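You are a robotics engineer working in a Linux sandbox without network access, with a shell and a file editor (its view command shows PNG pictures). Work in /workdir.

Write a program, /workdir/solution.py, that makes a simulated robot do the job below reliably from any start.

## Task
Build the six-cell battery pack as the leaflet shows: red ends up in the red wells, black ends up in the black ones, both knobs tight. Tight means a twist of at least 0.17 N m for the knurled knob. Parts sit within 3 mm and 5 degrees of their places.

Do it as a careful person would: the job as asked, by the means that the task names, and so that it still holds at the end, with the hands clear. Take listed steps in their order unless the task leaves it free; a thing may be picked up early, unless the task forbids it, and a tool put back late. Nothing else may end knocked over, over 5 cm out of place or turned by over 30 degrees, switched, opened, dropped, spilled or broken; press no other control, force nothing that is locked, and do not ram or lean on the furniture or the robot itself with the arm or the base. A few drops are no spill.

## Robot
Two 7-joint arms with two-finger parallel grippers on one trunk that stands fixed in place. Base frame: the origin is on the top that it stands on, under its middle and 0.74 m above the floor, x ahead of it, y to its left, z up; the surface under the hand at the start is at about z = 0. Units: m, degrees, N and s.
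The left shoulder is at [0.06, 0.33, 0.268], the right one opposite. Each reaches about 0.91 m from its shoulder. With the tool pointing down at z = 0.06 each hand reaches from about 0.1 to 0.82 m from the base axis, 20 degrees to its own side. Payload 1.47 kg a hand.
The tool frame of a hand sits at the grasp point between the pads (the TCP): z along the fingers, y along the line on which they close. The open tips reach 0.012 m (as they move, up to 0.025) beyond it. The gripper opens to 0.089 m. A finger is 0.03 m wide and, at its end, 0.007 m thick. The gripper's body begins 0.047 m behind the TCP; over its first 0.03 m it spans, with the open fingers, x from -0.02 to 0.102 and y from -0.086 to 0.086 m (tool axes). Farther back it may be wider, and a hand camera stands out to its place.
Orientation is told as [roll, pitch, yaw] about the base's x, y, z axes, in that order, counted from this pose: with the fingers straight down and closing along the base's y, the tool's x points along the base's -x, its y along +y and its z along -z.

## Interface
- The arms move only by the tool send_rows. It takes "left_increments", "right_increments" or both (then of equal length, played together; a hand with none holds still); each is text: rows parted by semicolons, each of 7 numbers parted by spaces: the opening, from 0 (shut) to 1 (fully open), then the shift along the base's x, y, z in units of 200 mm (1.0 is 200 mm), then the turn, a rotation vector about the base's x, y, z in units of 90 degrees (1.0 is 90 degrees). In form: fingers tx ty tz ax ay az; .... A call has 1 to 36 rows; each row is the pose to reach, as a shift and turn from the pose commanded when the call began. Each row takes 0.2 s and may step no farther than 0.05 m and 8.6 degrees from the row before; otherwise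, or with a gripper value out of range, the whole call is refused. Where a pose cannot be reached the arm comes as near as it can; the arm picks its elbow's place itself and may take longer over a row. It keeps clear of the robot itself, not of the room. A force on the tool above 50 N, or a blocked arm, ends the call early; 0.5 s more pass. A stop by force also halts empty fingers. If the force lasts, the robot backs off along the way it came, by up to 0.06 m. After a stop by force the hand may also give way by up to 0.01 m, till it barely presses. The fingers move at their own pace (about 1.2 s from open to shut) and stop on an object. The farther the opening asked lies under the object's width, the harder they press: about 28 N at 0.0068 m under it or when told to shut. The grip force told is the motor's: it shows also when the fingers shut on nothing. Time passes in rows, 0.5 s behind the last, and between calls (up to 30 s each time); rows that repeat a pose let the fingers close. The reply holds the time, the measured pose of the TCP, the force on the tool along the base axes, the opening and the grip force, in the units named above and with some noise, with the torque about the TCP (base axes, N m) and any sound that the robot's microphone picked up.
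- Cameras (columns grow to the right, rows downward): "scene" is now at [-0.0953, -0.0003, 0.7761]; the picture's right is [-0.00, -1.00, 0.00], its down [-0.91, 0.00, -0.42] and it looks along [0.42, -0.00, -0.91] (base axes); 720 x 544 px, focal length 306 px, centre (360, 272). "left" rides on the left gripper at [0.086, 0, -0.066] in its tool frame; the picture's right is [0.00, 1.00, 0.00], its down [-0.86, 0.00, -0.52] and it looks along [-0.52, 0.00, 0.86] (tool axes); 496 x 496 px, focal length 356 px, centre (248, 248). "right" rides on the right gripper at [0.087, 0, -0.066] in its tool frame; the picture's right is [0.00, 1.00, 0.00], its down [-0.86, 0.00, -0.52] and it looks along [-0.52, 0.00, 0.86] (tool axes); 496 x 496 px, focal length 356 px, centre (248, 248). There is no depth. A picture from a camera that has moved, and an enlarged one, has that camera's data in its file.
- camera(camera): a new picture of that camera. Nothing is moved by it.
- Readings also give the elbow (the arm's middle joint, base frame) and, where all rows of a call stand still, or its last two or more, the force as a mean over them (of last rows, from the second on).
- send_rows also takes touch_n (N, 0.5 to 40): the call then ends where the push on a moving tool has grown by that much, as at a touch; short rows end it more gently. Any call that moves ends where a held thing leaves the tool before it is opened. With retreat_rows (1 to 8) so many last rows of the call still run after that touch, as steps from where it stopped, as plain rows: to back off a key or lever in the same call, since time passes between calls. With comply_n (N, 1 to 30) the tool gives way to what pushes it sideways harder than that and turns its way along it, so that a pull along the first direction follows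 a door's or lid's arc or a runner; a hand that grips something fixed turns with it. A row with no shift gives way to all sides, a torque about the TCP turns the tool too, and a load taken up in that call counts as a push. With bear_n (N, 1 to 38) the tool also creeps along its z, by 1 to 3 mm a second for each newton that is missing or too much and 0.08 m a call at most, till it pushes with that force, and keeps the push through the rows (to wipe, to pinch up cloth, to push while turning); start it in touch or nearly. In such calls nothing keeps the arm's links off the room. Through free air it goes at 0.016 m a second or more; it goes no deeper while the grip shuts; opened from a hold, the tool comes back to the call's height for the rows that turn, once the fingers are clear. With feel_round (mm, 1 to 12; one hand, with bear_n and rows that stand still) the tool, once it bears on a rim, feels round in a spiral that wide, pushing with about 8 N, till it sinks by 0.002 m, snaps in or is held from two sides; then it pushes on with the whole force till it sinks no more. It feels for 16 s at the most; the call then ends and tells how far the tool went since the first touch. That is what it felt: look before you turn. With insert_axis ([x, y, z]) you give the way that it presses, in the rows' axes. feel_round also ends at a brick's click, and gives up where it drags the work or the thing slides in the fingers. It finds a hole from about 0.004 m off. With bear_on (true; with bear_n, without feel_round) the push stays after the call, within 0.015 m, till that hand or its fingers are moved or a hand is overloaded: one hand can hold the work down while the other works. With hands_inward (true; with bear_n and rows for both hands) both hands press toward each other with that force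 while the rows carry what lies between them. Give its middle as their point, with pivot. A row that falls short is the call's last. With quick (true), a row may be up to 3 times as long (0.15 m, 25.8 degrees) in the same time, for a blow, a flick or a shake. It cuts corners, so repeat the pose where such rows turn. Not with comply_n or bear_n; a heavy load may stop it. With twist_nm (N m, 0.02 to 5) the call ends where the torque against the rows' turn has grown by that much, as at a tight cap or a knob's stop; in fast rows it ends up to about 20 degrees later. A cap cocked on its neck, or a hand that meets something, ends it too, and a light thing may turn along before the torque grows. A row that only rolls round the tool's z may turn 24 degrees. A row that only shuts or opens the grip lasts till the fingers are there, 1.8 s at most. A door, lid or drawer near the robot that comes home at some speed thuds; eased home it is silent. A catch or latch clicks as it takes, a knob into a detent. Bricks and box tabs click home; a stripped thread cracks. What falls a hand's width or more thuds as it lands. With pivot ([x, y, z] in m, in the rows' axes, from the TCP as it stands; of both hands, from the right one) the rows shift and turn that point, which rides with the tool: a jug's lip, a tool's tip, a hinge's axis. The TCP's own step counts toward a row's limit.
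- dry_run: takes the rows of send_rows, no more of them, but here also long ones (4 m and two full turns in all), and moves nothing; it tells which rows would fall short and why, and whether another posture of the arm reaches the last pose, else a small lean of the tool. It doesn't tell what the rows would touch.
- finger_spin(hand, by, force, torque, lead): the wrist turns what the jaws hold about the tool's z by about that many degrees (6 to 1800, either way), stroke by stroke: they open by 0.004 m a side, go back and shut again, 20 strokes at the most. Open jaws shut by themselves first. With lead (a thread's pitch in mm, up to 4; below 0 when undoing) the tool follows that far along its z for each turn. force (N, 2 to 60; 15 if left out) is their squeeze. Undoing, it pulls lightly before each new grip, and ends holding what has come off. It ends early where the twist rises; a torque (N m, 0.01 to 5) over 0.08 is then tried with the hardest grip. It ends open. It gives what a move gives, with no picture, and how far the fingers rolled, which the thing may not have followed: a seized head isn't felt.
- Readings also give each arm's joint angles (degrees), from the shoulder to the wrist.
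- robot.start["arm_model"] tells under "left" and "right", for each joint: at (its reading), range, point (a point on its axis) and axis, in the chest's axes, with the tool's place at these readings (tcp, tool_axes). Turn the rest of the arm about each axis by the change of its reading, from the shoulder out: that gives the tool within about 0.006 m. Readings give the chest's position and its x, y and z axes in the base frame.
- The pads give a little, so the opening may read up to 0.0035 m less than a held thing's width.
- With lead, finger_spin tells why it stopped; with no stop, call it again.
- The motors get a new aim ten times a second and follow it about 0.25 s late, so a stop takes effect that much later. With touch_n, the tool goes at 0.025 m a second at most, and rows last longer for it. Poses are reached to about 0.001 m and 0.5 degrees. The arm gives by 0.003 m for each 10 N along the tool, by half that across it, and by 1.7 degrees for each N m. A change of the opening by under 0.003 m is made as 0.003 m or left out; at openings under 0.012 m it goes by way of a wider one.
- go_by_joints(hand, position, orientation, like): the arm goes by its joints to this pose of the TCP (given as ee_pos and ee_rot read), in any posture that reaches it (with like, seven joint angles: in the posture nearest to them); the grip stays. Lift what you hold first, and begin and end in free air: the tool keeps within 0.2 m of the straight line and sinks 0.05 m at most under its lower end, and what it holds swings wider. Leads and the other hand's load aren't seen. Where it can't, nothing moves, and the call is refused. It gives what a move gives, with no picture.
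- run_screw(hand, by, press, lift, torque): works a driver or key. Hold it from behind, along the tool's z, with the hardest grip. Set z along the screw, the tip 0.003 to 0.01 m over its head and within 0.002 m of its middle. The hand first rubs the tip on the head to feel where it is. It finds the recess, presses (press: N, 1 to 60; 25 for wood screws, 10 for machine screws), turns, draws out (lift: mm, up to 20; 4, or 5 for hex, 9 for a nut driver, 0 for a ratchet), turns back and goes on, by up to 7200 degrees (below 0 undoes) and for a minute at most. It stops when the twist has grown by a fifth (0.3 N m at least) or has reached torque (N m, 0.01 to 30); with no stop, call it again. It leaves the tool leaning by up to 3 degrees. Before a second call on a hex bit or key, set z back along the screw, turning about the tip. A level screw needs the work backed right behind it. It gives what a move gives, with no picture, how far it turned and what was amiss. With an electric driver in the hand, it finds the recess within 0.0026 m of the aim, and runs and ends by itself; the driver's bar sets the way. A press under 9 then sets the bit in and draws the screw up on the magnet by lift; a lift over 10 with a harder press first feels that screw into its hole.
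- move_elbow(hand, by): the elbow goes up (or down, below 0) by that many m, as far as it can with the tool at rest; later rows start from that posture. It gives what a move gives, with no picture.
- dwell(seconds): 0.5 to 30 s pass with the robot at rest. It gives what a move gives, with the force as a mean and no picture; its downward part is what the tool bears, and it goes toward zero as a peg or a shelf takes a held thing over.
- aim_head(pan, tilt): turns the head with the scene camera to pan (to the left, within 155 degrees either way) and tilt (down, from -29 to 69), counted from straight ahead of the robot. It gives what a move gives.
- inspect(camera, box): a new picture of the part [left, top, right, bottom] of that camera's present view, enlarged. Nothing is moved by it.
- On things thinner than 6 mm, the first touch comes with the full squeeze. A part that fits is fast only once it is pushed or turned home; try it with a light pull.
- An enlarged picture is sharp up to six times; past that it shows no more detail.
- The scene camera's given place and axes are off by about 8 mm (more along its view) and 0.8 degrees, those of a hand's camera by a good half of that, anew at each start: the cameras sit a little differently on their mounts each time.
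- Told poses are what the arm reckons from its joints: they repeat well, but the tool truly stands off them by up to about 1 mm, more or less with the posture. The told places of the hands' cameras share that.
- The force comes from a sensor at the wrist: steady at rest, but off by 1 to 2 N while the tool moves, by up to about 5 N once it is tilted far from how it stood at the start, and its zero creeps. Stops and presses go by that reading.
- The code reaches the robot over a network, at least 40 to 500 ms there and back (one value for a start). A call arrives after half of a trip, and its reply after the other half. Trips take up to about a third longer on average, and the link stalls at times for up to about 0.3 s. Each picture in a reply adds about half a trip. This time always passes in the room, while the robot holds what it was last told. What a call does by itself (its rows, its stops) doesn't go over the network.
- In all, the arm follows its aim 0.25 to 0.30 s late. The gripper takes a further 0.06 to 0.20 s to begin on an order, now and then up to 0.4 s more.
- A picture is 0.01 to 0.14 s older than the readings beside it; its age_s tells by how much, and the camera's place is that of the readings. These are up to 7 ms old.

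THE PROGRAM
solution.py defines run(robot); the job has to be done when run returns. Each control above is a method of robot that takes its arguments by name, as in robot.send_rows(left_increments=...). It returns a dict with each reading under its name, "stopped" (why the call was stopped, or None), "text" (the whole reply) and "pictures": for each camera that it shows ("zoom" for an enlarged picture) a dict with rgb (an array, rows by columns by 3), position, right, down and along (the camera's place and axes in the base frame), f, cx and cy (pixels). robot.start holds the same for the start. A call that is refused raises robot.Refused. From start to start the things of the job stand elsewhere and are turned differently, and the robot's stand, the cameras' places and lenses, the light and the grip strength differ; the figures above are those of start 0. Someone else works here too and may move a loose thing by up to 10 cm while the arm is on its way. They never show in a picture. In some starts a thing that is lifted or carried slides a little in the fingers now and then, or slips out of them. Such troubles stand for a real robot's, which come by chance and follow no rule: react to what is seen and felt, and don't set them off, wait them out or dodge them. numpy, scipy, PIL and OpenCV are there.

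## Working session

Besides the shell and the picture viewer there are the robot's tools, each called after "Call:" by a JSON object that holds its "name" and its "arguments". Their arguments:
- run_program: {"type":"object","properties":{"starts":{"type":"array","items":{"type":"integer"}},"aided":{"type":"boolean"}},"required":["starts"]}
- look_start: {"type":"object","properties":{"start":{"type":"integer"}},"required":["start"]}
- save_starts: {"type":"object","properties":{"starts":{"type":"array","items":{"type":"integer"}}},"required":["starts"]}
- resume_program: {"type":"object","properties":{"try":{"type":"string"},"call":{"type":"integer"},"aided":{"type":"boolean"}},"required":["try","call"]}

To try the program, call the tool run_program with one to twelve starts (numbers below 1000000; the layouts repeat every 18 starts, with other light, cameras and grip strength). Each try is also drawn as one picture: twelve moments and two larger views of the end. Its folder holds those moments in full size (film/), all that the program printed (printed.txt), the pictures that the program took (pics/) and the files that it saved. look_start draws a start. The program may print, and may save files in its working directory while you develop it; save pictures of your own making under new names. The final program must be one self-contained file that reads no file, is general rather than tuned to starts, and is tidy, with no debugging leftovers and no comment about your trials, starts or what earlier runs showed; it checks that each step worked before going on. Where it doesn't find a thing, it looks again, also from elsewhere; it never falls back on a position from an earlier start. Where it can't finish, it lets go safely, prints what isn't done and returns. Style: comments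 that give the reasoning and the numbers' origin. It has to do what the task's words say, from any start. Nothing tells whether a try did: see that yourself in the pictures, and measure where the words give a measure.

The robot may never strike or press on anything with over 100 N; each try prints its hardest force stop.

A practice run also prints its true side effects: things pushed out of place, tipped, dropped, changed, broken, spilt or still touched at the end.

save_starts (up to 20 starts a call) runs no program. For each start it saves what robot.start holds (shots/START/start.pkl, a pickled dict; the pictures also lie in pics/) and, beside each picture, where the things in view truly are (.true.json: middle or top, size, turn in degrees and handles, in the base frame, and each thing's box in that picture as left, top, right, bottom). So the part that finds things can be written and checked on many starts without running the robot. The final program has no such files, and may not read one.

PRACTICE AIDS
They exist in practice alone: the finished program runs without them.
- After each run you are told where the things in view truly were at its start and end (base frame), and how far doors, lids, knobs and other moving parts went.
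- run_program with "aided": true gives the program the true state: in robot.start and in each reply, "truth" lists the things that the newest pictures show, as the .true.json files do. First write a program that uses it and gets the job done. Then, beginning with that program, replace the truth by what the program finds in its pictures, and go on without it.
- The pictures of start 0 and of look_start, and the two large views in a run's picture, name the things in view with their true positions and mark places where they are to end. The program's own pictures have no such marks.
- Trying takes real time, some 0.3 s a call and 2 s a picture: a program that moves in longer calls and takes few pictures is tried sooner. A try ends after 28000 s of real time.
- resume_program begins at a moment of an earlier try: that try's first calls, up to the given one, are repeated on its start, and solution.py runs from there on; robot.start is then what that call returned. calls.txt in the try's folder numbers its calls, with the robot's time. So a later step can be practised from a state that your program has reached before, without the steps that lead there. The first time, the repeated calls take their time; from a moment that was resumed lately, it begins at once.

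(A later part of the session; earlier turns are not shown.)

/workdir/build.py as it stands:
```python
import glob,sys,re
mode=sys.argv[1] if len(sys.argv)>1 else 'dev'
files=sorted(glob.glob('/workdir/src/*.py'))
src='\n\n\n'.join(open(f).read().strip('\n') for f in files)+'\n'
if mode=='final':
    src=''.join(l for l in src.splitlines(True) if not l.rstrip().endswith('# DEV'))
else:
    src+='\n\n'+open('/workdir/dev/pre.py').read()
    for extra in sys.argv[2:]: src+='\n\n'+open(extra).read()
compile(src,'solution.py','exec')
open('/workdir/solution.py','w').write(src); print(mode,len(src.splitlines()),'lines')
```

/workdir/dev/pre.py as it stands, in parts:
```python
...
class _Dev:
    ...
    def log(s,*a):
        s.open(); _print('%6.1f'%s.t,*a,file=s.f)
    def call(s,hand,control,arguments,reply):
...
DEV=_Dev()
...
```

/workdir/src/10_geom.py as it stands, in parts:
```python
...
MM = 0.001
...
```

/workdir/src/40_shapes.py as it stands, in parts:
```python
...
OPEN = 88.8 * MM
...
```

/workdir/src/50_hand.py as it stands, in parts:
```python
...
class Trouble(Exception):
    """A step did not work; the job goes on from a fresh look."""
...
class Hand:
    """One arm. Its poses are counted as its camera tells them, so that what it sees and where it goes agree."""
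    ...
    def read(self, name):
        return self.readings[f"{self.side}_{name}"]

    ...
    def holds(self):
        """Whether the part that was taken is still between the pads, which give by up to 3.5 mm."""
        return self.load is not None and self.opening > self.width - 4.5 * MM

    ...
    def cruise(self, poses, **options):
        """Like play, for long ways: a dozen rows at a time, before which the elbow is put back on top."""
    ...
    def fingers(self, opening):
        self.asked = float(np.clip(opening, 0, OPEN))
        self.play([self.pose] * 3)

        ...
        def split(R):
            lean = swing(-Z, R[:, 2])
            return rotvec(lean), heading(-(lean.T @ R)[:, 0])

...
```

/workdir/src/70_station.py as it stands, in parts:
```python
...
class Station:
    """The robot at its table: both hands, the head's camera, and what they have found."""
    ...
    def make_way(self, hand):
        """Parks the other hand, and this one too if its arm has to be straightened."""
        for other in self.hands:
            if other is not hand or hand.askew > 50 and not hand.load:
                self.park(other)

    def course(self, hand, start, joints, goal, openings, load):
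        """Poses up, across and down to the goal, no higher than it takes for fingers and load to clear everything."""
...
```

```bash
cd /workdir; export OMP_NUM_THREADS=1; cat > dev/x_drop.py <<'E'
# development only: lets go of carried parts at random points of the way
_rng=None; _cruise=Hand.cruise; _travel=Station.travel; _drops=[0]; DEV.most=22
def _travel2(self,hand,goal):
    global _rng
    if _rng is None: _rng=np.random.default_rng(int(abs(hand.robot.start['pictures']['scene']['rgb'].astype(np.int64).sum()))%2**31)
    if hand.load and hand.holds() and _drops[0]<DROPS and _rng.random()<ODDS[hand.load.kind.name]:
        self.make_way(hand)
        up,across,down=self.course(hand,hand.pose,hand.read('joint angles'),goal,[hand.opening,hand.asked],hand.load)
        P=up+across+down; k=len(up)+int(_rng.random()**0.7*len(across)); _drops[0]+=1
        hand.cruise(P[:max(k-2,0)])
        rows=hand.rows(P[max(k-2,0):k+3]); key=list(rows)[0]
        rows[key]=';'.join(' '.join(['%.3f'%min(1,(hand.width+0.012)/OPEN)]+r.split()[1:]) for r in rows[key].split(';'))
        hand.call('send_rows',**rows); hand.call('dwell',seconds=0.5)
        hand.fingers(0)
        DEV.log('INJECT',hand.load.kind.name,DEV.P(hand.pose),'op %.1f'%(hand.opening/MM))
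        raise Trouble('dropped on purpose')
    return _travel(self,hand,goal)
Station.travel=_travel2
DROPS=6; ODDS=dict(cell=0.12,grid=0.45,bridge=0.2,cover=0.45,knob=0.35)
E
sed -i 's/s.log(.TROUBLE.,t); s.nt=getattr(s,.nt.,0)+1/s.log("TROUBLE",t); s.nt=getattr(s,"nt",0)+1+4*isinstance(t,NotFound)/' dev/pre.py; grep -n "s.nt=" dev/pre.py; sleep 420; cat /tmp/reg2.txt | cut -c1-200
```

```text
19:        s.log("TROUBLE",t); s.nt=getattr(s,"nt",0)+1+4*isinstance(t,NotFound)
021_start25: 19 ex, med 1.0 z90 0.6; 8 surveys; 39s
021_start27: 18 ex, med 0.7 z90 0.6; 8 surveys; 38s
021_start39: 20 ex, med 0.7 z90 0.6; 7 surveys; 39s
021_start43: 19 ex, med 0.9 z90 0.7; 8 surveys; 36s
021_start45: 13 ex, med 1.1 z90 0.7; 18 surveys; 179s
    S#44 ['grid(405.3 -106.1 19.5|y89.9 t0.0)1.00 d24', 'cell(407.3 287.3 47.0|y1.9 t180.0)0.66 d27', 'cell(407.2 226.6 47.1|y-0.4 t180.0)0.77 d27', 'cell(336.8 191.2 47.5|y-0.9 t180.0)0.72 d26', 'cel
    X#48 cell (258.5 98.7 47.9|y-30.7 t7.0) 0.52 true ([0.255, 0.096, 0.047], 0)
    S#130 ['grid(405.3 -106.1 19.5|y89.9 t0.0)1.00 d24', 'cell(407.2 226.6 47.1|y-0.1 t180.0)0.77 d27', 'cell(336.8 191.2 47.5|y0.2 t180.0)0.73 d26', 'bridge(328.7 -214.4 18.1|y148.6 t0.0)0.93 d23', '
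    X#135 cell NONE true [0.308, 0.045, 0.051] t0
    S#139 ['grid(405.3 -106.1 19.5|y90.0 t0.0)1.00 d24', 'cell(407.3 287.3 47.1|y3.9 t180.0)0.74 d27', 'cell(407.2 226.6 47.1|y-0.9 t180.0)0.79 d27', 'bridge(328.7 -214.4 18.1|y148.7 t0.0)0.93 d23', '
    S#147 ['grid(405.3 -106.1 19.5|y89.9 t0.0)1.00 d24', 'cell(407.2 226.6 47.1|y-1.2 t180.0)0.77 d27', 'cell(336.8 191.3 47.5|y0.3 t180.0)0.74 d26', 'bridge(328.7 -214.4 18.1|y148.6 t0.0)0.93 d23', '
    S#181 ['grid(405.3 -106.1 19.5|y90.0 t0.0)1.00 d24', 'cell(407.2 226.6 47.1|y-0.7 t180.0)0.77 d27', 'cell(311.4 19.7 47.0|y-0.2 t0.0)0.79 d21', 'bridge(328.7 -214.4 18.1|y148.6 t0.0)0.93 d23', 'kn
    X#186 cell NONE true [0.332, 0.02, 0.051] t0
    S#191 ['grid(405.3 -106.1 19.5|y89.9 t0.0)1.00 d24', 'cell(407.2 226.6 47.1|y-0.9 t180.0)0.79 d27', 'cell(311.4 19.7 47.0|y-0.4 t0.0)0.79 d21', 'bridge(328.7 -214.4 18.1|y148.7 t0.0)0.93 d23', 'kn
    S#194 ['grid(405.3 -106.1 19.5|y89.9 t0.0)1.00 d24', 'cell(407.2 226.6 47.1|y0.1 t180.0)0.79 d27', 'cell(311.4 19.7 47.0|y-0.3 t0.0)0.79 d21', 'bridge(328.7 -214.4 18.1|y148.6 t0.0)0.93 d23', 'kno
    S#237 ['grid(405.3 -106.1 19.5|y90.0 t0.0)1.00 d24', 'cell(336.8 191.3 47.5|y0.5 t180.0)0.72 d26', 'bridge(328.7 -214.4 18.1|y148.6 t0.0)0.93 d23', 'knob(220.0 -20.1 12.3|y114.4 t87.1)0.74 d23'] m
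    S#278 ['grid(405.3 -106.2 19.5|y89.9 t0.0)1.00 d24', 'cell(336.3 191.0 47.4|y-1.1 t180.0)0.75 d26', 'bridge(328.7 -214.4 18.1|y148.7 t0.0)0.93 d23', 'knob(220.1 -20.1 12.3|y114.7 t87.1)0.74 d23'] 
    S#316 ['grid(405.3 -106.2 19.5|y89.9 t0.0)1.00 d24', 'bridge(328.7 -214.4 18.1|y148.6 t0.0)0.93 d23', 'knob(220.0 -20.1 12.3|y114.5 t86.7)0.74 d23'] miss [('grid', [0.405, -0.13, 0.019], 0), ('bri
    S#354 ['bridge(328.7 -214.4 18.1|y148.7 t0.0)0.93 d23', 'knob(219.9 -20.1 12.4|y114.2 t86.4)0.77 d23'] miss [('bridge', [0.278, -0.295, 0.016], 30), ('bridge', [0.328, -0.237, 0.018], 0), ('bridge
    S#381 ['bridge(314.8 69.3 105.2|y90.0 t0.0)0.94 d27', 'knob(219.9 -20.0 12.3|y115.5 t86.4)0.77 d23'] miss [('bridge', [0.278, -0.295, 0.016], 30), ('bridge', [0.451, -0.304, 0.011], 55), ('cover',
    X#385 bridge NONE true [0.32, 0.046, 0.093] t0
    S#389 ['bridge(314.8 69.3 105.2|y89.9 t0.0)0.94 d27', 'knob(221.6 -19.8 12.6|y129.7 t88.5)0.73 d23'] miss [('bridge', [0.278, -0.295, 0.016], 30), ('bridge', [0.451, -0.304, 0.011], 55), ('cover',
    S#398 ['bridge(314.8 69.3 105.2|y89.9 t0.0)0.94 d27', 'knob(219.9 -20.1 12.4|y114.2 t86.6)0.71 d23'] miss [('bridge', [0.278, -0.295, 0.016], 30), ('bridge', [0.451, -0.304, 0.011], 55), ('cover',
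    S#401 ['bridge(314.8 69.3 105.2|y89.9 t0.0)0.94 d27', 'knob(219.9 -20.0 12.4|y113.4 t86.9)0.74 d23'] miss [('bridge', [0.278, -0.295, 0.016], 30), ('bridge', [0.451, -0.304, 0.011], 55), ('cover',
    S#464 ['bridge(314.8 69.3 105.2|y89.9 t0.0)0.94 d27', 'knob(219.9 -20.0 12.4|y115.0 t86.5)0.71 d23'] miss [('bridge', [0.285, -0.35, 0.006], 0), ('bridge', [0.451, -0.304, 0.011], 55), ('cover', [
    S#472 ['bridge(314.8 69.3 105.2|y89.9 t0.0)0.94 d27', 'knob(219.9 -20.0 12.4|y115.2 t86.5)0.77 d23'] miss [('bridge', [0.285, -0.35, 0.006], 0), ('bridge', [0.451, -0.304, 0.011], 55), ('cover', [
    S#475 ['bridge(314.8 69.3 105.2|y89.9 t0.0)0.94 d27', 'knob(219.9 -20.0 12.3|y113.6 t87.1)0.77 d23'] miss [('bridge', [0.285, -0.35, 0.006], 0), ('bridge', [0.451, -0.304, 0.011], 55), ('cover', [
021_start57: 22 ex, med 1.1 z90 0.5; 8 surveys; 42s
021_start61: 20 ex, med 0.9 z90 0.6; 9 surveys; 48s
021_start64: 18 ex, med 0.5 z90 0.5; 11 surveys; 35s
    S#44 ['cover(318.8 -138.1 24.4|y-90.8 t0.0)0.93 d20', 'grid(423.6 -138.9 22.4|y89.2 t0.0)0.99 d21', 'cell(431.4 256.9 47.1|y0.5 t180.0)0.70 d27', 'cell(430.5 195.8 47.1|y-2.4 t180.0)0.74 d26', 'ce
    S#157 ['cover(318.8 -138.1 24.5|y-90.8 t0.0)0.94 d20', 'grid(423.6 -138.9 22.4|y89.2 t0.0)0.99 d21', 'cell(431.4 256.9 47.1|y0.9 t180.0)0.72 d27', 'cell(430.5 195.8 47.1|y-2.3 t180.0)0.74 d26', 'c
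    S#246 ['cover(318.8 -138.1 24.4|y-90.8 t0.0)0.93 d20', 'grid(423.6 -138.9 22.3|y89.2 t0.0)0.99 d21', 'bridge(374.1 -263.8 18.1|y79.6 t0.0)0.95 d21', 'bridge(275.7 -22.6 18.1|y131.2 t0.0)1.00 d21',
    S#281 ['cover(318.8 -138.2 24.4|y-90.8 t0.0)0.92 d20', 'bridge(374.1 -263.8 18.0|y79.6 t0.0)0.95 d21', 'bridge(275.7 -22.6 18.0|y131.2 t0.0)1.00 d21', 'bridge(227.9 -219.9 11.2|y167.6 t90.0)0.95 d
    S#438 ['cover(318.8 -138.1 24.4|y-90.8 t0.0)0.92 d20', 'knob(239.8 223.9 24.1|y-86.3 t45.6)0.94 d21', 'knob(455.1 310.4 18.6|y0.7 t0.0)1.00 d28'] miss [('cover', [0.3, -0.13, 0.025], 0), ('knob', 
    S#473 ['knob(239.7 224.3 24.2|y-62.6 t44.2)0.97 d21', 'knob(455.1 310.4 18.6|y0.5 t0.0)1.00 d28'] miss [('knob', [0.222, 0.229, 0.014], 47), ('knob', [0.427, 0.313, 0.019], 0)]
    X#478 knob NONE true [0.427, 0.313, 0.019] t0
    S#482 ['knob(239.8 223.9 24.1|y-86.9 t45.7)0.97 d21', 'knob(455.1 310.4 18.6|y0.6 t0.0)1.00 d28'] miss [('knob', [0.222, 0.229, 0.014], 47), ('knob', [0.427, 0.313, 0.019], 0)]
    S#550 ['knob(454.9 310.4 18.6|y-0.1 t0.0)1.00 d28'] miss [('knob', [0.427, 0.313, 0.019], 0)]
    X#554 knob NONE true [0.32, 0.069, 0.115] t0
    S#559 ['knob(454.9 310.4 18.6|y-0.1 t0.0)1.00 d28'] miss [('knob', [0.427, 0.313, 0.019], 0)]
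    S#567 ['knob(454.9 310.4 18.6|y-0.0 t0.0)1.00 d28'] miss [('knob', [0.427, 0.313, 0.019], 0)]
    S#570 ['knob(454.9 310.4 18.6|y-0.0 t0.0)1.00 d28'] miss [('knob', [0.427, 0.313, 0.019], 0)]
021_start65: 3 ex, med 0.2 z90 0.3; 1 surveys; 7s
021_start66: 17 ex, med 0.6 z90 0.6; 7 surveys; 38s
021_start67: 14 ex, med 0.7 z90 0.5; 6 surveys; 27s
021_start81: 19 ex, med 0.8 z90 0.7; 8 surveys; 34s
023_start45: 22 ex, med 1.1 z90 0.7; 9 surveys; 42s
    S#55 [] miss [('grid', [0.405, -0.13, 0.019], 0)]
023_start64: 17 ex, med 0.5 z90 0.5; 7 surveys; 33s
023_start65: 21 ex, med 0.6 z90 0.5; 9 surveys; 37s
    S#211 [] miss [('cell', [0.206, 0.372, 0.011], 90)]
023_start68: 16 ex, med 1.1 z90 0.6; 6 surveys; 29s
023_start69: 16 ex, med 1.2 z90 0.7; 6 surveys; 32s
    S#58 [] miss [('cell', [0.405, 0.21, 0.047], 180), ('cell', [0.405, 0.15, 0.047], 180)]
023_start70: 15 ex, med 0.9 z90 0.7; 6 surveys; 28s
    S#181 ['bridge(229.5 -231.7 7.0|y52.1 t0.0)0.85 d10'] miss [('grid', [0.405, -0.18, 0.019], 0)]
    S#290 [] miss [('grid', [0.405, -0.18, 0.019], 0)]
023_start71: 15 ex, med 0.5 z90 0.4; 6 surveys; 29s
```

```bash
cd /workdir; sleep 200; sed -n '/023_start72/,$p' /tmp/reg2.txt | cut -c1-180 | awk '/^0/{n=0} n++<6'; python3 build.py dev dev/x_drop.py
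```

```text
023_start72: 30 ex, med 1.3 z90 0.8; 15 surveys; 80s
    S#53 [] miss [('knob', [0.397, 0.282, 0.019], 0)]
    S#271 [] miss [('knob', [0.397, 0.282, 0.019], 0)]
    X#465 cell (258.4 -5.5 57.2|y70.3 t0.0) 0.61 true ([0.255, -0.006, 0.057], 5)
    S#498 [] miss [('knob', [0.397, 0.282, 0.019], 0)]
    S#596 [] miss [('knob', [0.397, 0.282, 0.019], 0)]
023_start73: 19 ex, med 0.9 z90 0.6; 10 surveys; 41s
    S#62 [] miss [('bridge', [0.257, -0.385, 0.018], 0)]
    S#101 [] miss [('bridge', [0.257, -0.385, 0.018], 0)]
    S#239 [] miss [('bridge', [0.257, -0.385, 0.018], 0)]
    S#292 [] miss [('bridge', [0.257, -0.385, 0.018], 0)]
    S#412 [] miss [('bridge', [0.257, -0.385, 0.018], 0)]
023_start74: 32 ex, med 1.4 z90 1.0; 20 surveys; 37s
023_start76: 10 ex, med 1.8 z90 1.0; 42 surveys; 103s
    S#505 [] miss [('cell', [0.415, 0.261, 0.052], 160)]
    S#647 [] miss [('cell', [0.415, 0.261, 0.052], 160)]
    S#787 [] miss [('cell', [0.415, 0.261, 0.052], 160)]
    S#929 [] miss [('cell', [0.415, 0.261, 0.052], 160)]
    S#1073 [] miss [('cell', [0.415, 0.261, 0.052], 160)]
023_start81: 17 ex, med 0.7 z90 0.6; 6 surveys; 30s
dev 2377 lines
```

Call:
{"name": "run_program", "arguments": {"starts": [72,74,76,77,78,79,80,82,83,84,85,86], "aided": true}}

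```text
start 72: the program ran to its end; ended at 421 s after 308 calls; force stops 0; side effects: dp cell0 is still touched; picture: runs/025_start72/film.png
truly, at the start (base frame, m): round cell middle [0.143, 0.077, 0.01], turned -93.0 degrees; round cell middle [0.138, 0.167, 0.011], turned -92.0 degrees; round cell middle [0.285, 0.165, 0.047], turned 10.0 degrees; round cell middle [0.355, 0.26, 0.047], turned 60.0 degrees; round cell middle [0.355, 0.2, 0.047], turned 110.0 degrees; round cell middle [0.379, 0.112, 0.047], turned -93.0 degrees; cell grid middle [0.371, 0.0, 0.019], turned -86.0 degrees; contact bridge middle [0.267, -0.296, 0.016], turned 17.0 degrees; contact bridge middle [0.177, -0.078, 0.016], turned -52.0 degrees; contact bridge middle [0.385, -0.252, 0.018], turned -160.0 degrees; pack cover middle [0.25, -0.13, 0.025], turned -90.0 degrees; knurled knob middle [0.255, 0.29, 0.019], turned 110.0 degrees; knurled knob middle [0.397, 0.282, 0.019], turned -172.0 degrees; pack leaflet middle [0.552, 0.001, 0.133], turned -92.0 degrees; cell carrier middle [0.27, 0.027, 0.063], turned -90.0 degrees; pack kit board middle [0.3, 0.02, 0.017], turned -90.0 degrees
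truly, at the end (base frame, m): round cell middle [0.345, 0.36, 0.284], turned 99.0 degrees; round cell middle [0.282, 0.021, 0.051], turned -75.0 degrees; round cell middle [0.284, 0.165, 0.047], turned 10.0 degrees; round cell middle [0.354, 0.26, 0.047], turned 60.0 degrees; round cell middle [0.354, 0.2, 0.047], turned 110.0 degrees; round cell middle [0.257, 0.045, 0.051], turned -119.0 degrees; cell grid middle [0.37, 0.0, 0.019], turned -86.0 degrees; contact bridge middle [0.267, -0.297, 0.016], turned 17.0 degrees; contact bridge middle [0.176, -0.078, 0.016], turned -52.0 degrees; contact bridge middle [0.385, -0.252, 0.018], turned -160.0 degrees; pack cover middle [0.25, -0.13, 0.025], turned -90.0 degrees; knurled knob middle [0.254, 0.29, 0.019], turned 110.0 degrees; knurled knob middle [0.396, 0.282, 0.019], turned -172.0 degrees; motor jig middle [0.28, -0.75, 0.043], turned -90.0 degrees; ball bearing middle [0.245, -0.61, 0.023], turned -90.0 degrees; brass spacer middle [0.34, -0.61, 0.024], turned -90.0 degrees

start 74: the program ran to its end; ended at 2684 s after 1167 calls; force stops 0; side effects: none; picture: runs/025_start74/film.png
truly, at the start (base frame, m): round cell middle [0.26, 0.267, 0.047], turned -60.0 degrees; round cell middle [0.14, 0.161, 0.01], turned -92.0 degrees; round cell middle [0.285, 0.115, 0.047], turned 10.0 degrees; round cell middle [0.355, 0.21, 0.047], turned 60.0 degrees; round cell middle [0.355, 0.15, 0.047], turned 110.0 degrees; round cell middle [0.394, 0.134, 0.047], turned 103.0 degrees; cell grid middle [0.355, -0.18, 0.019], turned -90.0 degrees; contact bridge middle [0.171, -0.124, 0.014], turned 136.0 degrees; contact bridge middle [0.308, -0.344, 0.016], turned 18.0 degrees; contact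 bridge middle [0.362, -0.277, 0.018], turned -121.0 degrees; pack cover middle [0.25, -0.18, 0.025], turned -90.0 degrees; knurled knob middle [0.211, 0.293, 0.012], turned -166.0 degrees; knurled knob middle [0.209, -0.007, 0.019], turned 110.0 degrees; pack leaflet middle [0.56, -0.096, 0.133], turned -88.0 degrees; cell carrier middle [0.27, -0.023, 0.063], turned -90.0 degrees; pack kit board middle [0.3, -0.03, 0.017], turned -90.0 degrees
truly, at the end (base frame, m): round cell middle [0.257, -0.055, 0.051], turned -132.0 degrees; round cell middle [0.257, -0.03, 0.051], turned -80.0 degrees; round cell middle [0.282, -0.055, 0.051], turned -49.0 degrees; round cell middle [0.283, -0.005, 0.051], turned 3.0 degrees; round cell middle [0.258, -0.005, 0.051], turned 28.0 degrees; cell grid middle [0.27, -0.03, 0.083], turned -91.0 degrees; pack cover middle [0.269, -0.029, 0.104], turned -91.0 degrees; knurled knob middle [0.27, -0.078, 0.116], turned -143.0 degrees; knurled knob middle [0.27, 0.018, 0.115], turned -122.0 degrees; ball bearing middle [0.245, -0.66, 0.023], turned -90.0 degrees; brass spacer middle [0.34, -0.66, 0.024], turned -90.0 degrees; motor jig middle [0.28, -0.8, 0.043], turned -90.0 degrees; stator parts board middle [0.3, -0.61, 0.017], turned -90.0 degrees; wound stator middle [0.331, -0.581, 0.025], turned -55.0 degrees; ball bearing middle [0.245, -0.555, 0.023], turned -90.0 degrees; red lead middle [0.242, 0.9, 0.003]

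start 76: the program ran to its end; ended at 2002 s after 995 calls; force stops 0; side effects: none; picture: runs/025_start76/film.png
truly, at the start (base frame, m): round cell middle [0.195, 0.33, 0.01], turned 90.0 degrees; round cell middle [0.302, 0.326, 0.047], turned 30.0 degrees; round cell middle [0.335, 0.165, 0.047], turned 10.0 degrees; round cell middle [0.405, 0.26, 0.047], turned 60.0 degrees; round cell middle [0.405, 0.2, 0.047], turned 110.0 degrees; round cell middle [0.427, 0.105, 0.047], turned 84.0 degrees; cell grid middle [0.405, -0.13, 0.019], turned -90.0 degrees; contact bridge middle [0.277, -0.227, 0.018], turned 6.0 degrees; contact bridge middle [0.236, -0.006, 0.018], turned -87.0 degrees; contact bridge middle [0.334, -0.302, 0.011], turned -100.0 degrees; pack cover middle [0.3, -0.13, 0.025], turned -90.0 degrees; knurled knob middle [0.266, 0.156, 0.019], turned -98.0 degrees; knurled knob middle [0.336, 0.125, 0.019], turned 80.0 degrees; cell carrier middle [0.32, 0.027, 0.063], turned -90.0 degrees; pack leaflet middle [0.611, -0.001, 0.133], turned -89.0 degrees; pack kit board middle [0.35, 0.02, 0.017], turned -90.0 degrees
truly, at the end (base frame, m): round cell middle [0.334, -0.005, 0.051], turned 121.0 degrees; round cell middle [0.332, 0.02, 0.051], turned 57.0 degrees; round cell middle [0.332, 0.045, 0.051], turned 88.0 degrees; round cell middle [0.307, -0.005, 0.051], turned -143.0 degrees; round cell middle [0.307, 0.021, 0.051], turned 99.0 degrees; round cell middle [0.307, 0.046, 0.051], turned 28.0 degrees; cell grid middle [0.345, -0.021, 0.078], turned -144.0 degrees; contact bridge middle [0.277, -0.227, 0.018], turned 6.0 degrees; contact bridge middle [0.236, -0.006, 0.018], turned -87.0 degrees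; contact bridge middle [0.334, -0.302, 0.011], turned -100.0 degrees; pack cover middle [0.3, -0.13, 0.025], turned -90.0 degrees; knurled knob middle [0.266, 0.156, 0.019], turned -98.0 degrees; knurled knob middle [0.336, 0.125, 0.019], turned 80.0 degrees; cell carrier middle [0.32, 0.027, 0.063], turned -90.0 degrees; pack kit board middle [0.35, 0.02, 0.017], turned -90.0 degrees; pack leaflet middle [0.611, -0.001, 0.133], turned -89.0 degrees

start 77: the program ran to its end; ended at 1785 s after 817 calls; force stops 0; side effects: none; picture: runs/025_start77/film.png
truly, at the start (base frame, m): round cell middle [0.29, 0.238, 0.047], turned -60.0 degrees; round cell middle [0.245, 0.094, 0.047], turned -174.0 degrees; round cell middle [0.335, 0.165, 0.047], turned 10.0 degrees; round cell middle [0.405, 0.26, 0.047], turned 60.0 degrees; round cell middle [0.405, 0.2, 0.047], turned 110.0 degrees; round cell middle [0.36, 0.117, 0.047], turned -34.0 degrees; cell grid middle [0.405, -0.13, 0.019], turned -90.0 degrees; contact bridge middle [0.317, -0.256, 0.018], turned 97.0 degrees; contact bridge middle [0.216, -0.155, 0.006], turned -180.0 degrees; contact bridge middle [0.441, -0.298, 0.015], turned 175.0 degrees; pack cover middle [0.3, -0.13, 0.025], turned -90.0 degrees; knurled knob middle [0.243, -0.017, 0.019], turned -52.0 degrees; knurled knob middle [0.264, 0.054, 0.019], turned -95.0 degrees; cell carrier middle [0.32, 0.027, 0.063], turned -90.0 degrees; pack leaflet middle [0.609, 0.041, 0.133], turned -92.0 degrees; pack kit board middle [0.35, 0.02, 0.017], turned -90.0 degrees
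truly, at the end (base frame, m): round cell middle [0.307, -0.006, 0.051], turned 25.0 degrees; round cell middle [0.307, 0.045, 0.051], turned -131.0 degrees; round cell middle [0.333, -0.005, 0.051], turned 35.0 degrees; round cell middle [0.332, 0.045, 0.051], turned 59.0 degrees; round cell middle [0.307, 0.019, 0.051], turned 106.0 degrees; round cell middle [0.332, 0.02, 0.051], turned 6.0 degrees; cell grid middle [0.32, 0.02, 0.083], turned -90.0 degrees; contact bridge middle [0.321, -0.004, 0.092], turned -90.0 degrees; pack cover middle [0.32, 0.02, 0.104], turned -90.0 degrees; knurled knob middle [0.32, 0.068, 0.115], turned 158.0 degrees; knurled knob middle [0.32, -0.028, 0.115], turned -44.0 degrees; motor jig middle [0.33, -0.75, 0.043], turned -90.0 degrees; ball bearing middle [0.295, -0.61, 0.023], turned -90.0 degrees; blue plug middle [0.412, 0.698, 0.008], turned -180.0 degrees; brass spacer middle [0.39, -0.61, 0.024], turned -90.0 degrees; stator parts board middle [0.35, -0.56, 0.017], turned -90.0 degrees

start 78: the program ran to its end; ended at 4066 s after 1687 calls; force stops 0; side effects: none; picture: runs/025_start78/film.png
truly, at the start (base frame, m): round cell middle [0.292, 0.145, 0.047], turned -10.0 degrees; round cell middle [0.421, 0.367, 0.01], turned -2.0 degrees; round cell middle [0.335, 0.165, 0.047], turned 10.0 degrees; round cell middle [0.405, 0.26, 0.047], turned 60.0 degrees; round cell middle [0.405, 0.2, 0.047], turned 110.0 degrees; round cell middle [0.379, 0.112, 0.047], turned 118.0 degrees; cell grid middle [0.405, -0.13, 0.019], turned -90.0 degrees; contact bridge middle [0.226, -0.254, 0.016], turned -124.0 degrees; contact bridge middle [0.33, -0.28, 0.018], turned -163.0 degrees; contact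 bridge middle [0.391, -0.258, 0.018], turned 48.0 degrees; pack cover middle [0.3, -0.13, 0.025], turned -90.0 degrees; knurled knob middle [0.24, 0.297, 0.019], turned -46.0 degrees; knurled knob middle [0.304, 0.291, 0.019], turned 67.0 degrees; pack leaflet middle [0.586, 0.001, 0.133], turned -90.0 degrees; cell carrier middle [0.32, 0.027, 0.063], turned -90.0 degrees; pack kit board middle [0.35, 0.02, 0.017], turned -90.0 degrees
truly, at the end (base frame, m): round cell middle [0.332, 0.021, 0.051], turned -68.0 degrees; round cell middle [0.333, -0.005, 0.051], turned -10.0 degrees; round cell middle [0.308, 0.02, 0.051], turned -66.0 degrees; round cell middle [0.332, 0.045, 0.051], turned -48.0 degrees; round cell middle [0.308, -0.005, 0.051], turned 98.0 degrees; round cell middle [0.308, 0.045, 0.051], turned 21.0 degrees; cell grid middle [0.32, 0.021, 0.083], turned -89.0 degrees; pack cover middle [0.32, 0.02, 0.104], turned -90.0 degrees; knurled knob middle [0.32, -0.028, 0.115], turned 29.0 degrees; knurled knob middle [0.32, 0.068, 0.115], turned 88.0 degrees; motor jig middle [0.33, -0.75, 0.043], turned -90.0 degrees; ball bearing middle [0.295, -0.61, 0.023], turned -90.0 degrees; brass spacer middle [0.39, -0.61, 0.024], turned -90.0 degrees; blue plug middle [0.412, 0.698, 0.008], turned -180.0 degrees; stator parts board middle [0.35, -0.56, 0.017], turned -90.0 degrees; ball bearing middle [0.295, -0.505, 0.023], turned -90.0 degrees

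start 79: the program ran to its end; ended at 2379 s after 1100 calls; force stops 0; side effects: none; picture: runs/025_start79/film.png
truly, at the start (base frame, m): round cell middle [0.256, 0.181, 0.047], turned 35.0 degrees; round cell middle [0.189, 0.315, 0.01], turned 0.0 degrees; round cell middle [0.285, 0.115, 0.047], turned 10.0 degrees; round cell middle [0.355, 0.21, 0.047], turned 60.0 degrees; round cell middle [0.355, 0.15, 0.047], turned 110.0 degrees; round cell middle [0.377, -0.01, 0.047], turned 138.0 degrees; cell grid middle [0.38, -0.182, 0.019], turned -85.0 degrees; contact bridge middle [0.165, -0.16, 0.011], turned -6.0 degrees; contact bridge middle [0.239, -0.297, 0.018], turned -39.0 degrees; contact bridge middle [0.393, -0.304, 0.018], turned -19.0 degrees; pack cover middle [0.25, -0.18, 0.025], turned -90.0 degrees; knurled knob middle [0.14, 0.232, 0.007], turned -110.0 degrees; knurled knob middle [0.247, 0.102, 0.019], turned 6.0 degrees; pack leaflet middle [0.553, 0.006, 0.133], turned -93.0 degrees; pack kit board middle [0.3, -0.03, 0.017], turned -90.0 degrees; cell carrier middle [0.27, -0.023, 0.063], turned -90.0 degrees
truly, at the end (base frame, m): round cell middle [0.257, -0.055, 0.051], turned -139.0 degrees; round cell middle [0.257, -0.03, 0.051], turned 6.0 degrees; round cell middle [0.283, -0.055, 0.051], turned -32.0 degrees; round cell middle [0.257, -0.004, 0.051], turned 139.0 degrees; cell grid middle [0.27, -0.03, 0.083], turned -90.0 degrees; contact bridge middle [0.271, -0.054, 0.092], turned -89.0 degrees; pack cover middle [0.27, -0.03, 0.104], turned -90.0 degrees; knurled knob middle [0.27, -0.078, 0.115], turned 114.0 degrees; knurled knob middle [0.27, 0.018, 0.115], turned -3.0 degrees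; ball bearing middle [0.245, -0.66, 0.023], turned -90.0 degrees; brass spacer middle [0.34, -0.66, 0.024], turned -90.0 degrees; motor jig middle [0.28, -0.8, 0.043], turned -90.0 degrees; blue plug middle [0.362, 0.648, 0.008], turned -180.0 degrees; stator parts board middle [0.3, -0.61, 0.017], turned -90.0 degrees; wound stator middle [0.331, -0.581, 0.025], turned -55.0 degrees; ball bearing middle [0.245, -0.555, 0.023], turned -90.0 degrees

start 80: the program ran to its end; ended at 1759 s after 827 calls; force stops 0; side effects: none; picture: runs/025_start80/film.png
truly, at the start (base frame, m): round cell middle [0.295, 0.116, 0.047], turned 162.0 degrees; round cell middle [0.238, 0.18, 0.047], turned -41.0 degrees; round cell middle [0.335, 0.165, 0.047], turned 10.0 degrees; round cell middle [0.405, 0.26, 0.047], turned 60.0 degrees; round cell middle [0.405, 0.2, 0.047], turned 110.0 degrees; round cell middle [0.386, -0.015, 0.047], turned 151.0 degrees; cell grid middle [0.391, -0.116, 0.019], turned -118.0 degrees; contact bridge middle [0.219, -0.275, 0.014], turned 65.0 degrees; contact bridge middle [0.348, -0.223, 0.018], turned 13.0 degrees; contact bridge middle [0.416, -0.285, 0.018], turned 172.0 degrees; pack cover middle [0.3, -0.13, 0.025], turned -90.0 degrees; knurled knob middle [0.363, 0.301, 0.019], turned -11.0 degrees; knurled knob middle [0.232, 0.1, 0.019], turned 42.0 degrees; cell carrier middle [0.32, 0.027, 0.063], turned -90.0 degrees; pack kit board middle [0.35, 0.02, 0.017], turned -90.0 degrees; pack leaflet middle [0.603, 0.002, 0.133], turned -86.0 degrees
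truly, at the end (base frame, m): round cell middle [0.308, 0.045, 0.051], turned 54.0 degrees; round cell middle [0.332, 0.02, 0.051], turned 168.0 degrees; round cell middle [0.308, 0.02, 0.051], turned -153.0 degrees; round cell middle [0.333, 0.045, 0.051], turned -101.0 degrees; round cell middle [0.333, -0.005, 0.051], turned -32.0 degrees; round cell middle [0.307, -0.005, 0.051], turned -149.0 degrees; cell grid middle [0.32, 0.02, 0.083], turned -90.0 degrees; contact bridge middle [0.319, -0.004, 0.092], turned -90.0 degrees; pack cover middle [0.32, 0.019, 0.104], turned -90.0 degrees; knurled knob middle [0.32, 0.068, 0.115], turned -59.0 degrees; knurled knob middle [0.319, -0.028, 0.115], turned -158.0 degrees; motor jig middle [0.33, -0.75, 0.043], turned -90.0 degrees; ball bearing middle [0.295, -0.61, 0.023], turned -90.0 degrees; brass spacer middle [0.39, -0.61, 0.024], turned -90.0 degrees; blue plug middle [0.412, 0.698, 0.008], turned 180.0 degrees; stator parts board middle [0.35, -0.56, 0.017], turned -90.0 degrees

start 82: the program ran to its end; ended at 2351 s after 1048 calls; force stops 0; side effects: none; picture: runs/025_start82/film.png
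truly, at the start (base frame, m): round cell middle [0.24, 0.316, 0.047], turned -133.0 degrees; round cell middle [0.269, 0.121, 0.047], turned 42.0 degrees; round cell middle [0.335, 0.165, 0.047], turned 10.0 degrees; round cell middle [0.405, 0.26, 0.047], turned 60.0 degrees; round cell middle [0.405, 0.2, 0.047], turned 110.0 degrees; round cell middle [0.38, 0.006, 0.047], turned -116.0 degrees; cell grid middle [0.405, -0.13, 0.019], turned -90.0 degrees; contact bridge middle [0.256, -0.017, 0.018], turned -48.0 degrees; contact bridge middle [0.212, -0.213, 0.011], turned 177.0 degrees; contact bridge middle [0.356, -0.253, 0.018], turned 80.0 degrees; pack cover middle [0.3, -0.13, 0.025], turned -90.0 degrees; knurled knob middle [0.223, 0.229, 0.014], turned -142.0 degrees; knurled knob middle [0.427, 0.313, 0.019], turned 76.0 degrees; cell carrier middle [0.32, 0.027, 0.063], turned -90.0 degrees; pack leaflet middle [0.598, 0.029, 0.133], turned -89.0 degrees; pack kit board middle [0.35, 0.02, 0.017], turned -90.0 degrees
truly, at the end (base frame, m): round cell middle [0.307, 0.045, 0.051], turned -95.0 degrees; round cell middle [0.307, 0.02, 0.051], turned -159.0 degrees; round cell middle [0.332, 0.044, 0.051], turned -91.0 degrees; round cell middle [0.332, -0.005, 0.051], turned -33.0 degrees; round cell middle [0.307, -0.005, 0.051], turned -81.0 degrees; cell grid middle [0.32, 0.02, 0.083], turned -90.0 degrees; contact bridge middle [0.32, -0.006, 0.092], turned -90.0 degrees; pack cover middle [0.32, 0.02, 0.104], turned -90.0 degrees; knurled knob middle [0.32, -0.028, 0.115], turned 45.0 degrees; knurled knob middle [0.32, 0.068, 0.115], turned 66.0 degrees; motor jig middle [0.33, -0.75, 0.043], turned -90.0 degrees; ball bearing middle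 [0.295, -0.61, 0.023], turned -90.0 degrees; brass spacer middle [0.39, -0.61, 0.024], turned -90.0 degrees; blue plug middle [0.412, 0.698, 0.008], turned 180.0 degrees; stator parts board middle [0.35, -0.56, 0.017], turned -90.0 degrees; ball bearing middle [0.295, -0.505, 0.023], turned -90.0 degrees

start 83: the program ran to its end; ended at 2680 s after 1243 calls; force stops 0; side effects: none; picture: runs/025_start83/film.png
truly, at the start (base frame, m): round cell middle [0.206, 0.372, 0.011], turned 38.0 degrees; round cell middle [0.242, 0.032, 0.047], turned 111.0 degrees; round cell middle [0.335, 0.165, 0.047], turned 10.0 degrees; round cell middle [0.405, 0.26, 0.047], turned 60.0 degrees; round cell middle [0.405, 0.2, 0.047], turned 110.0 degrees; round cell middle [0.421, 0.036, 0.047], turned 79.0 degrees; cell grid middle [0.42, -0.157, 0.019], turned 94.0 degrees; contact bridge middle [0.225, -0.139, 0.016], turned -113.0 degrees; contact bridge middle [0.33, -0.229, 0.018], turned 16.0 degrees; contact bridge middle [0.378, -0.282, 0.018], turned 4.0 degrees; pack cover middle [0.3, -0.13, 0.025], turned -90.0 degrees; knurled knob middle [0.316, 0.116, 0.019], turned -103.0 degrees; knurled knob middle [0.222, 0.242, 0.013], turned 111.0 degrees; pack leaflet middle [0.608, 0.009, 0.133], turned -88.0 degrees; cell carrier middle [0.32, 0.027, 0.063], turned -90.0 degrees; pack kit board middle [0.35, 0.02, 0.017], turned -90.0 degrees
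truly, at the end (base frame, m): round cell middle [0.308, 0.02, 0.051], turned 58.0 degrees; round cell middle [0.307, -0.005, 0.051], turned 13.0 degrees; round cell middle [0.333, 0.045, 0.051], turned 103.0 degrees; round cell middle [0.308, 0.045, 0.051], turned 3.0 degrees; cell grid middle [0.32, 0.02, 0.083], turned -91.0 degrees; pack cover middle [0.32, 0.02, 0.104], turned -90.0 degrees; knurled knob middle [0.32, 0.068, 0.115], turned 19.0 degrees; knurled knob middle [0.319, -0.028, 0.115], turned -129.0 degrees; motor jig middle [0.33, -0.75, 0.043], turned -90.0 degrees; ball bearing middle [0.295, -0.61, 0.023], turned -90.0 degrees; brass spacer middle [0.39, -0.61, 0.024], turned -90.0 degrees; blue plug middle [0.412, 0.698, 0.008], turned -180.0 degrees; stator parts board middle [0.35, -0.56, 0.017], turned -90.0 degrees; ball bearing middle [0.295, -0.505, 0.023], turned -90.0 degrees; wound stator middle [0.381, -0.531, 0.025], turned -55.0 degrees; rotor parts board middle [0.35, -0.94, 0.017], turned -90.0 degrees

start 84: the program ran to its end; ended at 2133 s after 916 calls; force stops 0; side effects: none; picture: runs/025_start84/film.png
truly, at the start (base frame, m): round cell middle [0.241, 0.025, 0.047], turned -103.0 degrees; round cell middle [0.194, 0.107, 0.01], turned -93.0 degrees; round cell middle [0.335, 0.115, 0.047], turned 10.0 degrees; round cell middle [0.405, 0.21, 0.047], turned 60.0 degrees; round cell middle [0.405, 0.15, 0.047], turned 110.0 degrees; round cell middle [0.439, -0.204, 0.047], turned 27.0 degrees; cell grid middle [0.414, -0.017, 0.019], turned 96.0 degrees; contact bridge middle [0.265, -0.355, 0.011], turned 96.0 degrees; contact bridge middle [0.385, -0.321, 0.018], turned 118.0 degrees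; contact bridge middle [0.419, -0.261, 0.018], turned -8.0 degrees; pack cover middle [0.3, -0.18, 0.025], turned -90.0 degrees; knurled knob middle [0.279, 0.091, 0.019], turned -115.0 degrees; knurled knob middle [0.265, 0.187, 0.019], turned -74.0 degrees; cell carrier middle [0.32, -0.023, 0.063], turned -90.0 degrees; pack kit board middle [0.35, -0.03, 0.017], turned -90.0 degrees; pack leaflet middle [0.598, 0.044, 0.133], turned -87.0 degrees
truly, at the end (base frame, m): round cell middle [0.332, -0.031, 0.051], turned -13.0 degrees; round cell middle [0.307, -0.055, 0.051], turned 63.0 degrees; round cell middle [0.307, -0.03, 0.051], turned 30.0 degrees; round cell middle [0.332, -0.055, 0.051], turned 60.0 degrees; round cell middle [0.332, -0.005, 0.051], turned 109.0 degrees; round cell middle [0.307, -0.005, 0.051], turned 52.0 degrees; cell grid middle [0.32, -0.03, 0.083], turned 90.0 degrees; pack cover middle [0.32, -0.03, 0.104], turned -90.0 degrees; knurled knob middle [0.32, -0.078, 0.115], turned 26.0 degrees; knurled knob middle [0.32, 0.018, 0.115], turned 74.0 degrees; ball bearing middle [0.295, -0.66, 0.023], turned -90.0 degrees; yellow plug middle [0.332, 0.72, 0.006], turned 180.0 degrees; motor jig middle [0.33, -0.8, 0.043], turned -90.0 degrees; brass spacer middle [0.39, -0.66, 0.024], turned -90.0 degrees; stator parts board middle [0.35, -0.61, 0.017], turned -90.0 degrees; ball bearing middle [0.295, -0.555, 0.023], turned -90.0 degrees

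start 85: the program ran to its end; ended at 1994 s after 859 calls; force stops 0; side effects: none; picture: runs/025_start85/film.png
truly, at the start (base frame, m): round cell middle [0.257, 0.252, 0.047], turned -49.0 degrees; round cell middle [0.241, -0.128, 0.047], turned -74.0 degrees; round cell middle [0.335, 0.115, 0.047], turned 10.0 degrees; round cell middle [0.405, 0.21, 0.047], turned 60.0 degrees; round cell middle [0.405, 0.15, 0.047], turned 110.0 degrees; round cell middle [0.369, -0.241, 0.047], turned 0.0 degrees; cell grid middle [0.412, -0.128, 0.019], turned -59.0 degrees; contact bridge middle [0.272, -0.325, 0.018], turned -58.0 degrees; contact bridge middle [0.247, 0.015, 0.018], turned 15.0 degrees; contact bridge middle [0.437, -0.284, 0.018], turned -21.0 degrees; pack cover middle [0.3, -0.18, 0.025], turned -90.0 degrees; knurled knob middle [0.265, 0.205, 0.019], turned -90.0 degrees; knurled knob middle [0.303, 0.288, 0.013], turned 109.0 degrees; red plug middle [0.292, 0.659, 0.007], turned 180.0 degrees; yellow plug middle [0.332, 0.72, 0.006], turned 180.0 degrees; blue plug middle [0.412, 0.648, 0.008], turned 180.0 degrees
truly, at the end (base frame, m): round cell middle [0.307, -0.004, 0.051], turned -149.0 degrees; round cell middle [0.308, -0.03, 0.051], turned -35.0 degrees; round cell middle [0.308, -0.055, 0.051], turned -90.0 degrees; cell grid middle [0.32, -0.03, 0.083], turned 91.0 degrees; pack cover middle [0.32, -0.03, 0.104], turned -90.0 degrees; knurled knob middle [0.32, 0.018, 0.115], turned 13.0 degrees; knurled knob middle [0.32, -0.078, 0.115], turned -22.0 degrees; ball bearing middle [0.295, -0.66, 0.023], turned -90.0 degrees; yellow plug middle [0.332, 0.72, 0.006], turned 180.0 degrees; motor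 jig middle [0.33, -0.8, 0.043], turned -90.0 degrees; red plug middle [0.292, 0.659, 0.007], turned 180.0 degrees; brass spacer middle [0.39, -0.66, 0.024], turned -90.0 degrees; green plug middle [0.252, 0.839, 0.006], turned 180.0 degrees; stator parts board middle [0.35, -0.61, 0.017], turned -90.0 degrees; ball bearing middle [0.295, -0.555, 0.023], turned -90.0 degrees; white plug middle [0.372, 0.849, 0.007], turned 180.0 degrees

start 86: the program ran to its end; ended at 2392 s after 1304 calls; force stops 0; side effects: none; picture: runs/025_start86/film.png
truly, at the start (base frame, m): round cell middle [0.187, 0.258, 0.047], turned -69.0 degrees; round cell middle [0.207, 0.118, 0.047], turned -132.0 degrees; round cell middle [0.285, 0.165, 0.047], turned 10.0 degrees; round cell middle [0.355, 0.26, 0.047], turned 60.0 degrees; round cell middle [0.355, 0.2, 0.047], turned 110.0 degrees; round cell middle [0.388, 0.07, 0.047], turned 176.0 degrees; cell grid middle [0.355, -0.13, 0.019], turned -90.0 degrees; contact bridge middle [0.389, -0.235, 0.018], turned 146.0 degrees; contact bridge middle [0.307, -0.291, 0.016], turned 5.0 degrees; contact bridge middle [0.318, -0.229, 0.018], turned 83.0 degrees; pack cover middle [0.25, -0.13, 0.025], turned -90.0 degrees; knurled knob middle [0.194, -0.004, 0.019], turned 146.0 degrees; knurled knob middle [0.188, 0.051, 0.019], turned 32.0 degrees; pack leaflet middle [0.549, -0.035, 0.133], turned -94.0 degrees; pack kit board middle [0.3, 0.02, 0.017], turned -90.0 degrees; cell carrier middle [0.27, 0.027, 0.063], turned -90.0 degrees
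truly, at the end (base frame, m): round cell middle [0.258, -0.004, 0.051], turned -153.0 degrees; round cell middle [0.258, 0.045, 0.051], turned 138.0 degrees; round cell middle [0.258, 0.02, 0.051], turned -75.0 degrees; round cell middle [0.283, 0.045, 0.051], turned -11.0 degrees; round cell middle [0.283, -0.004, 0.051], turned -6.0 degrees; round cell middle [0.283, 0.02, 0.051], turned 157.0 degrees; cell grid middle [0.27, 0.021, 0.083], turned -90.0 degrees; contact bridge middle [0.27, 0.045, 0.093], turned 90.0 degrees; contact bridge middle [0.271, 0.021, 0.093], turned 91.0 degrees; contact bridge middle [0.271, -0.003, 0.093], turned 90.0 degrees; pack cover middle [0.33, -0.12, 0.017], turned -120.0 degrees; knurled knob middle [0.194, -0.004, 0.019], turned 146.0 degrees; knurled knob middle [0.188, 0.051, 0.019], turned 32.0 degrees; motor jig middle [0.28, -0.75, 0.043], turned -90.0 degrees; ball bearing middle [0.245, -0.61, 0.023], turned -90.0 degrees; blue plug middle [0.362, 0.698, 0.008], turned -180.0 degrees
```

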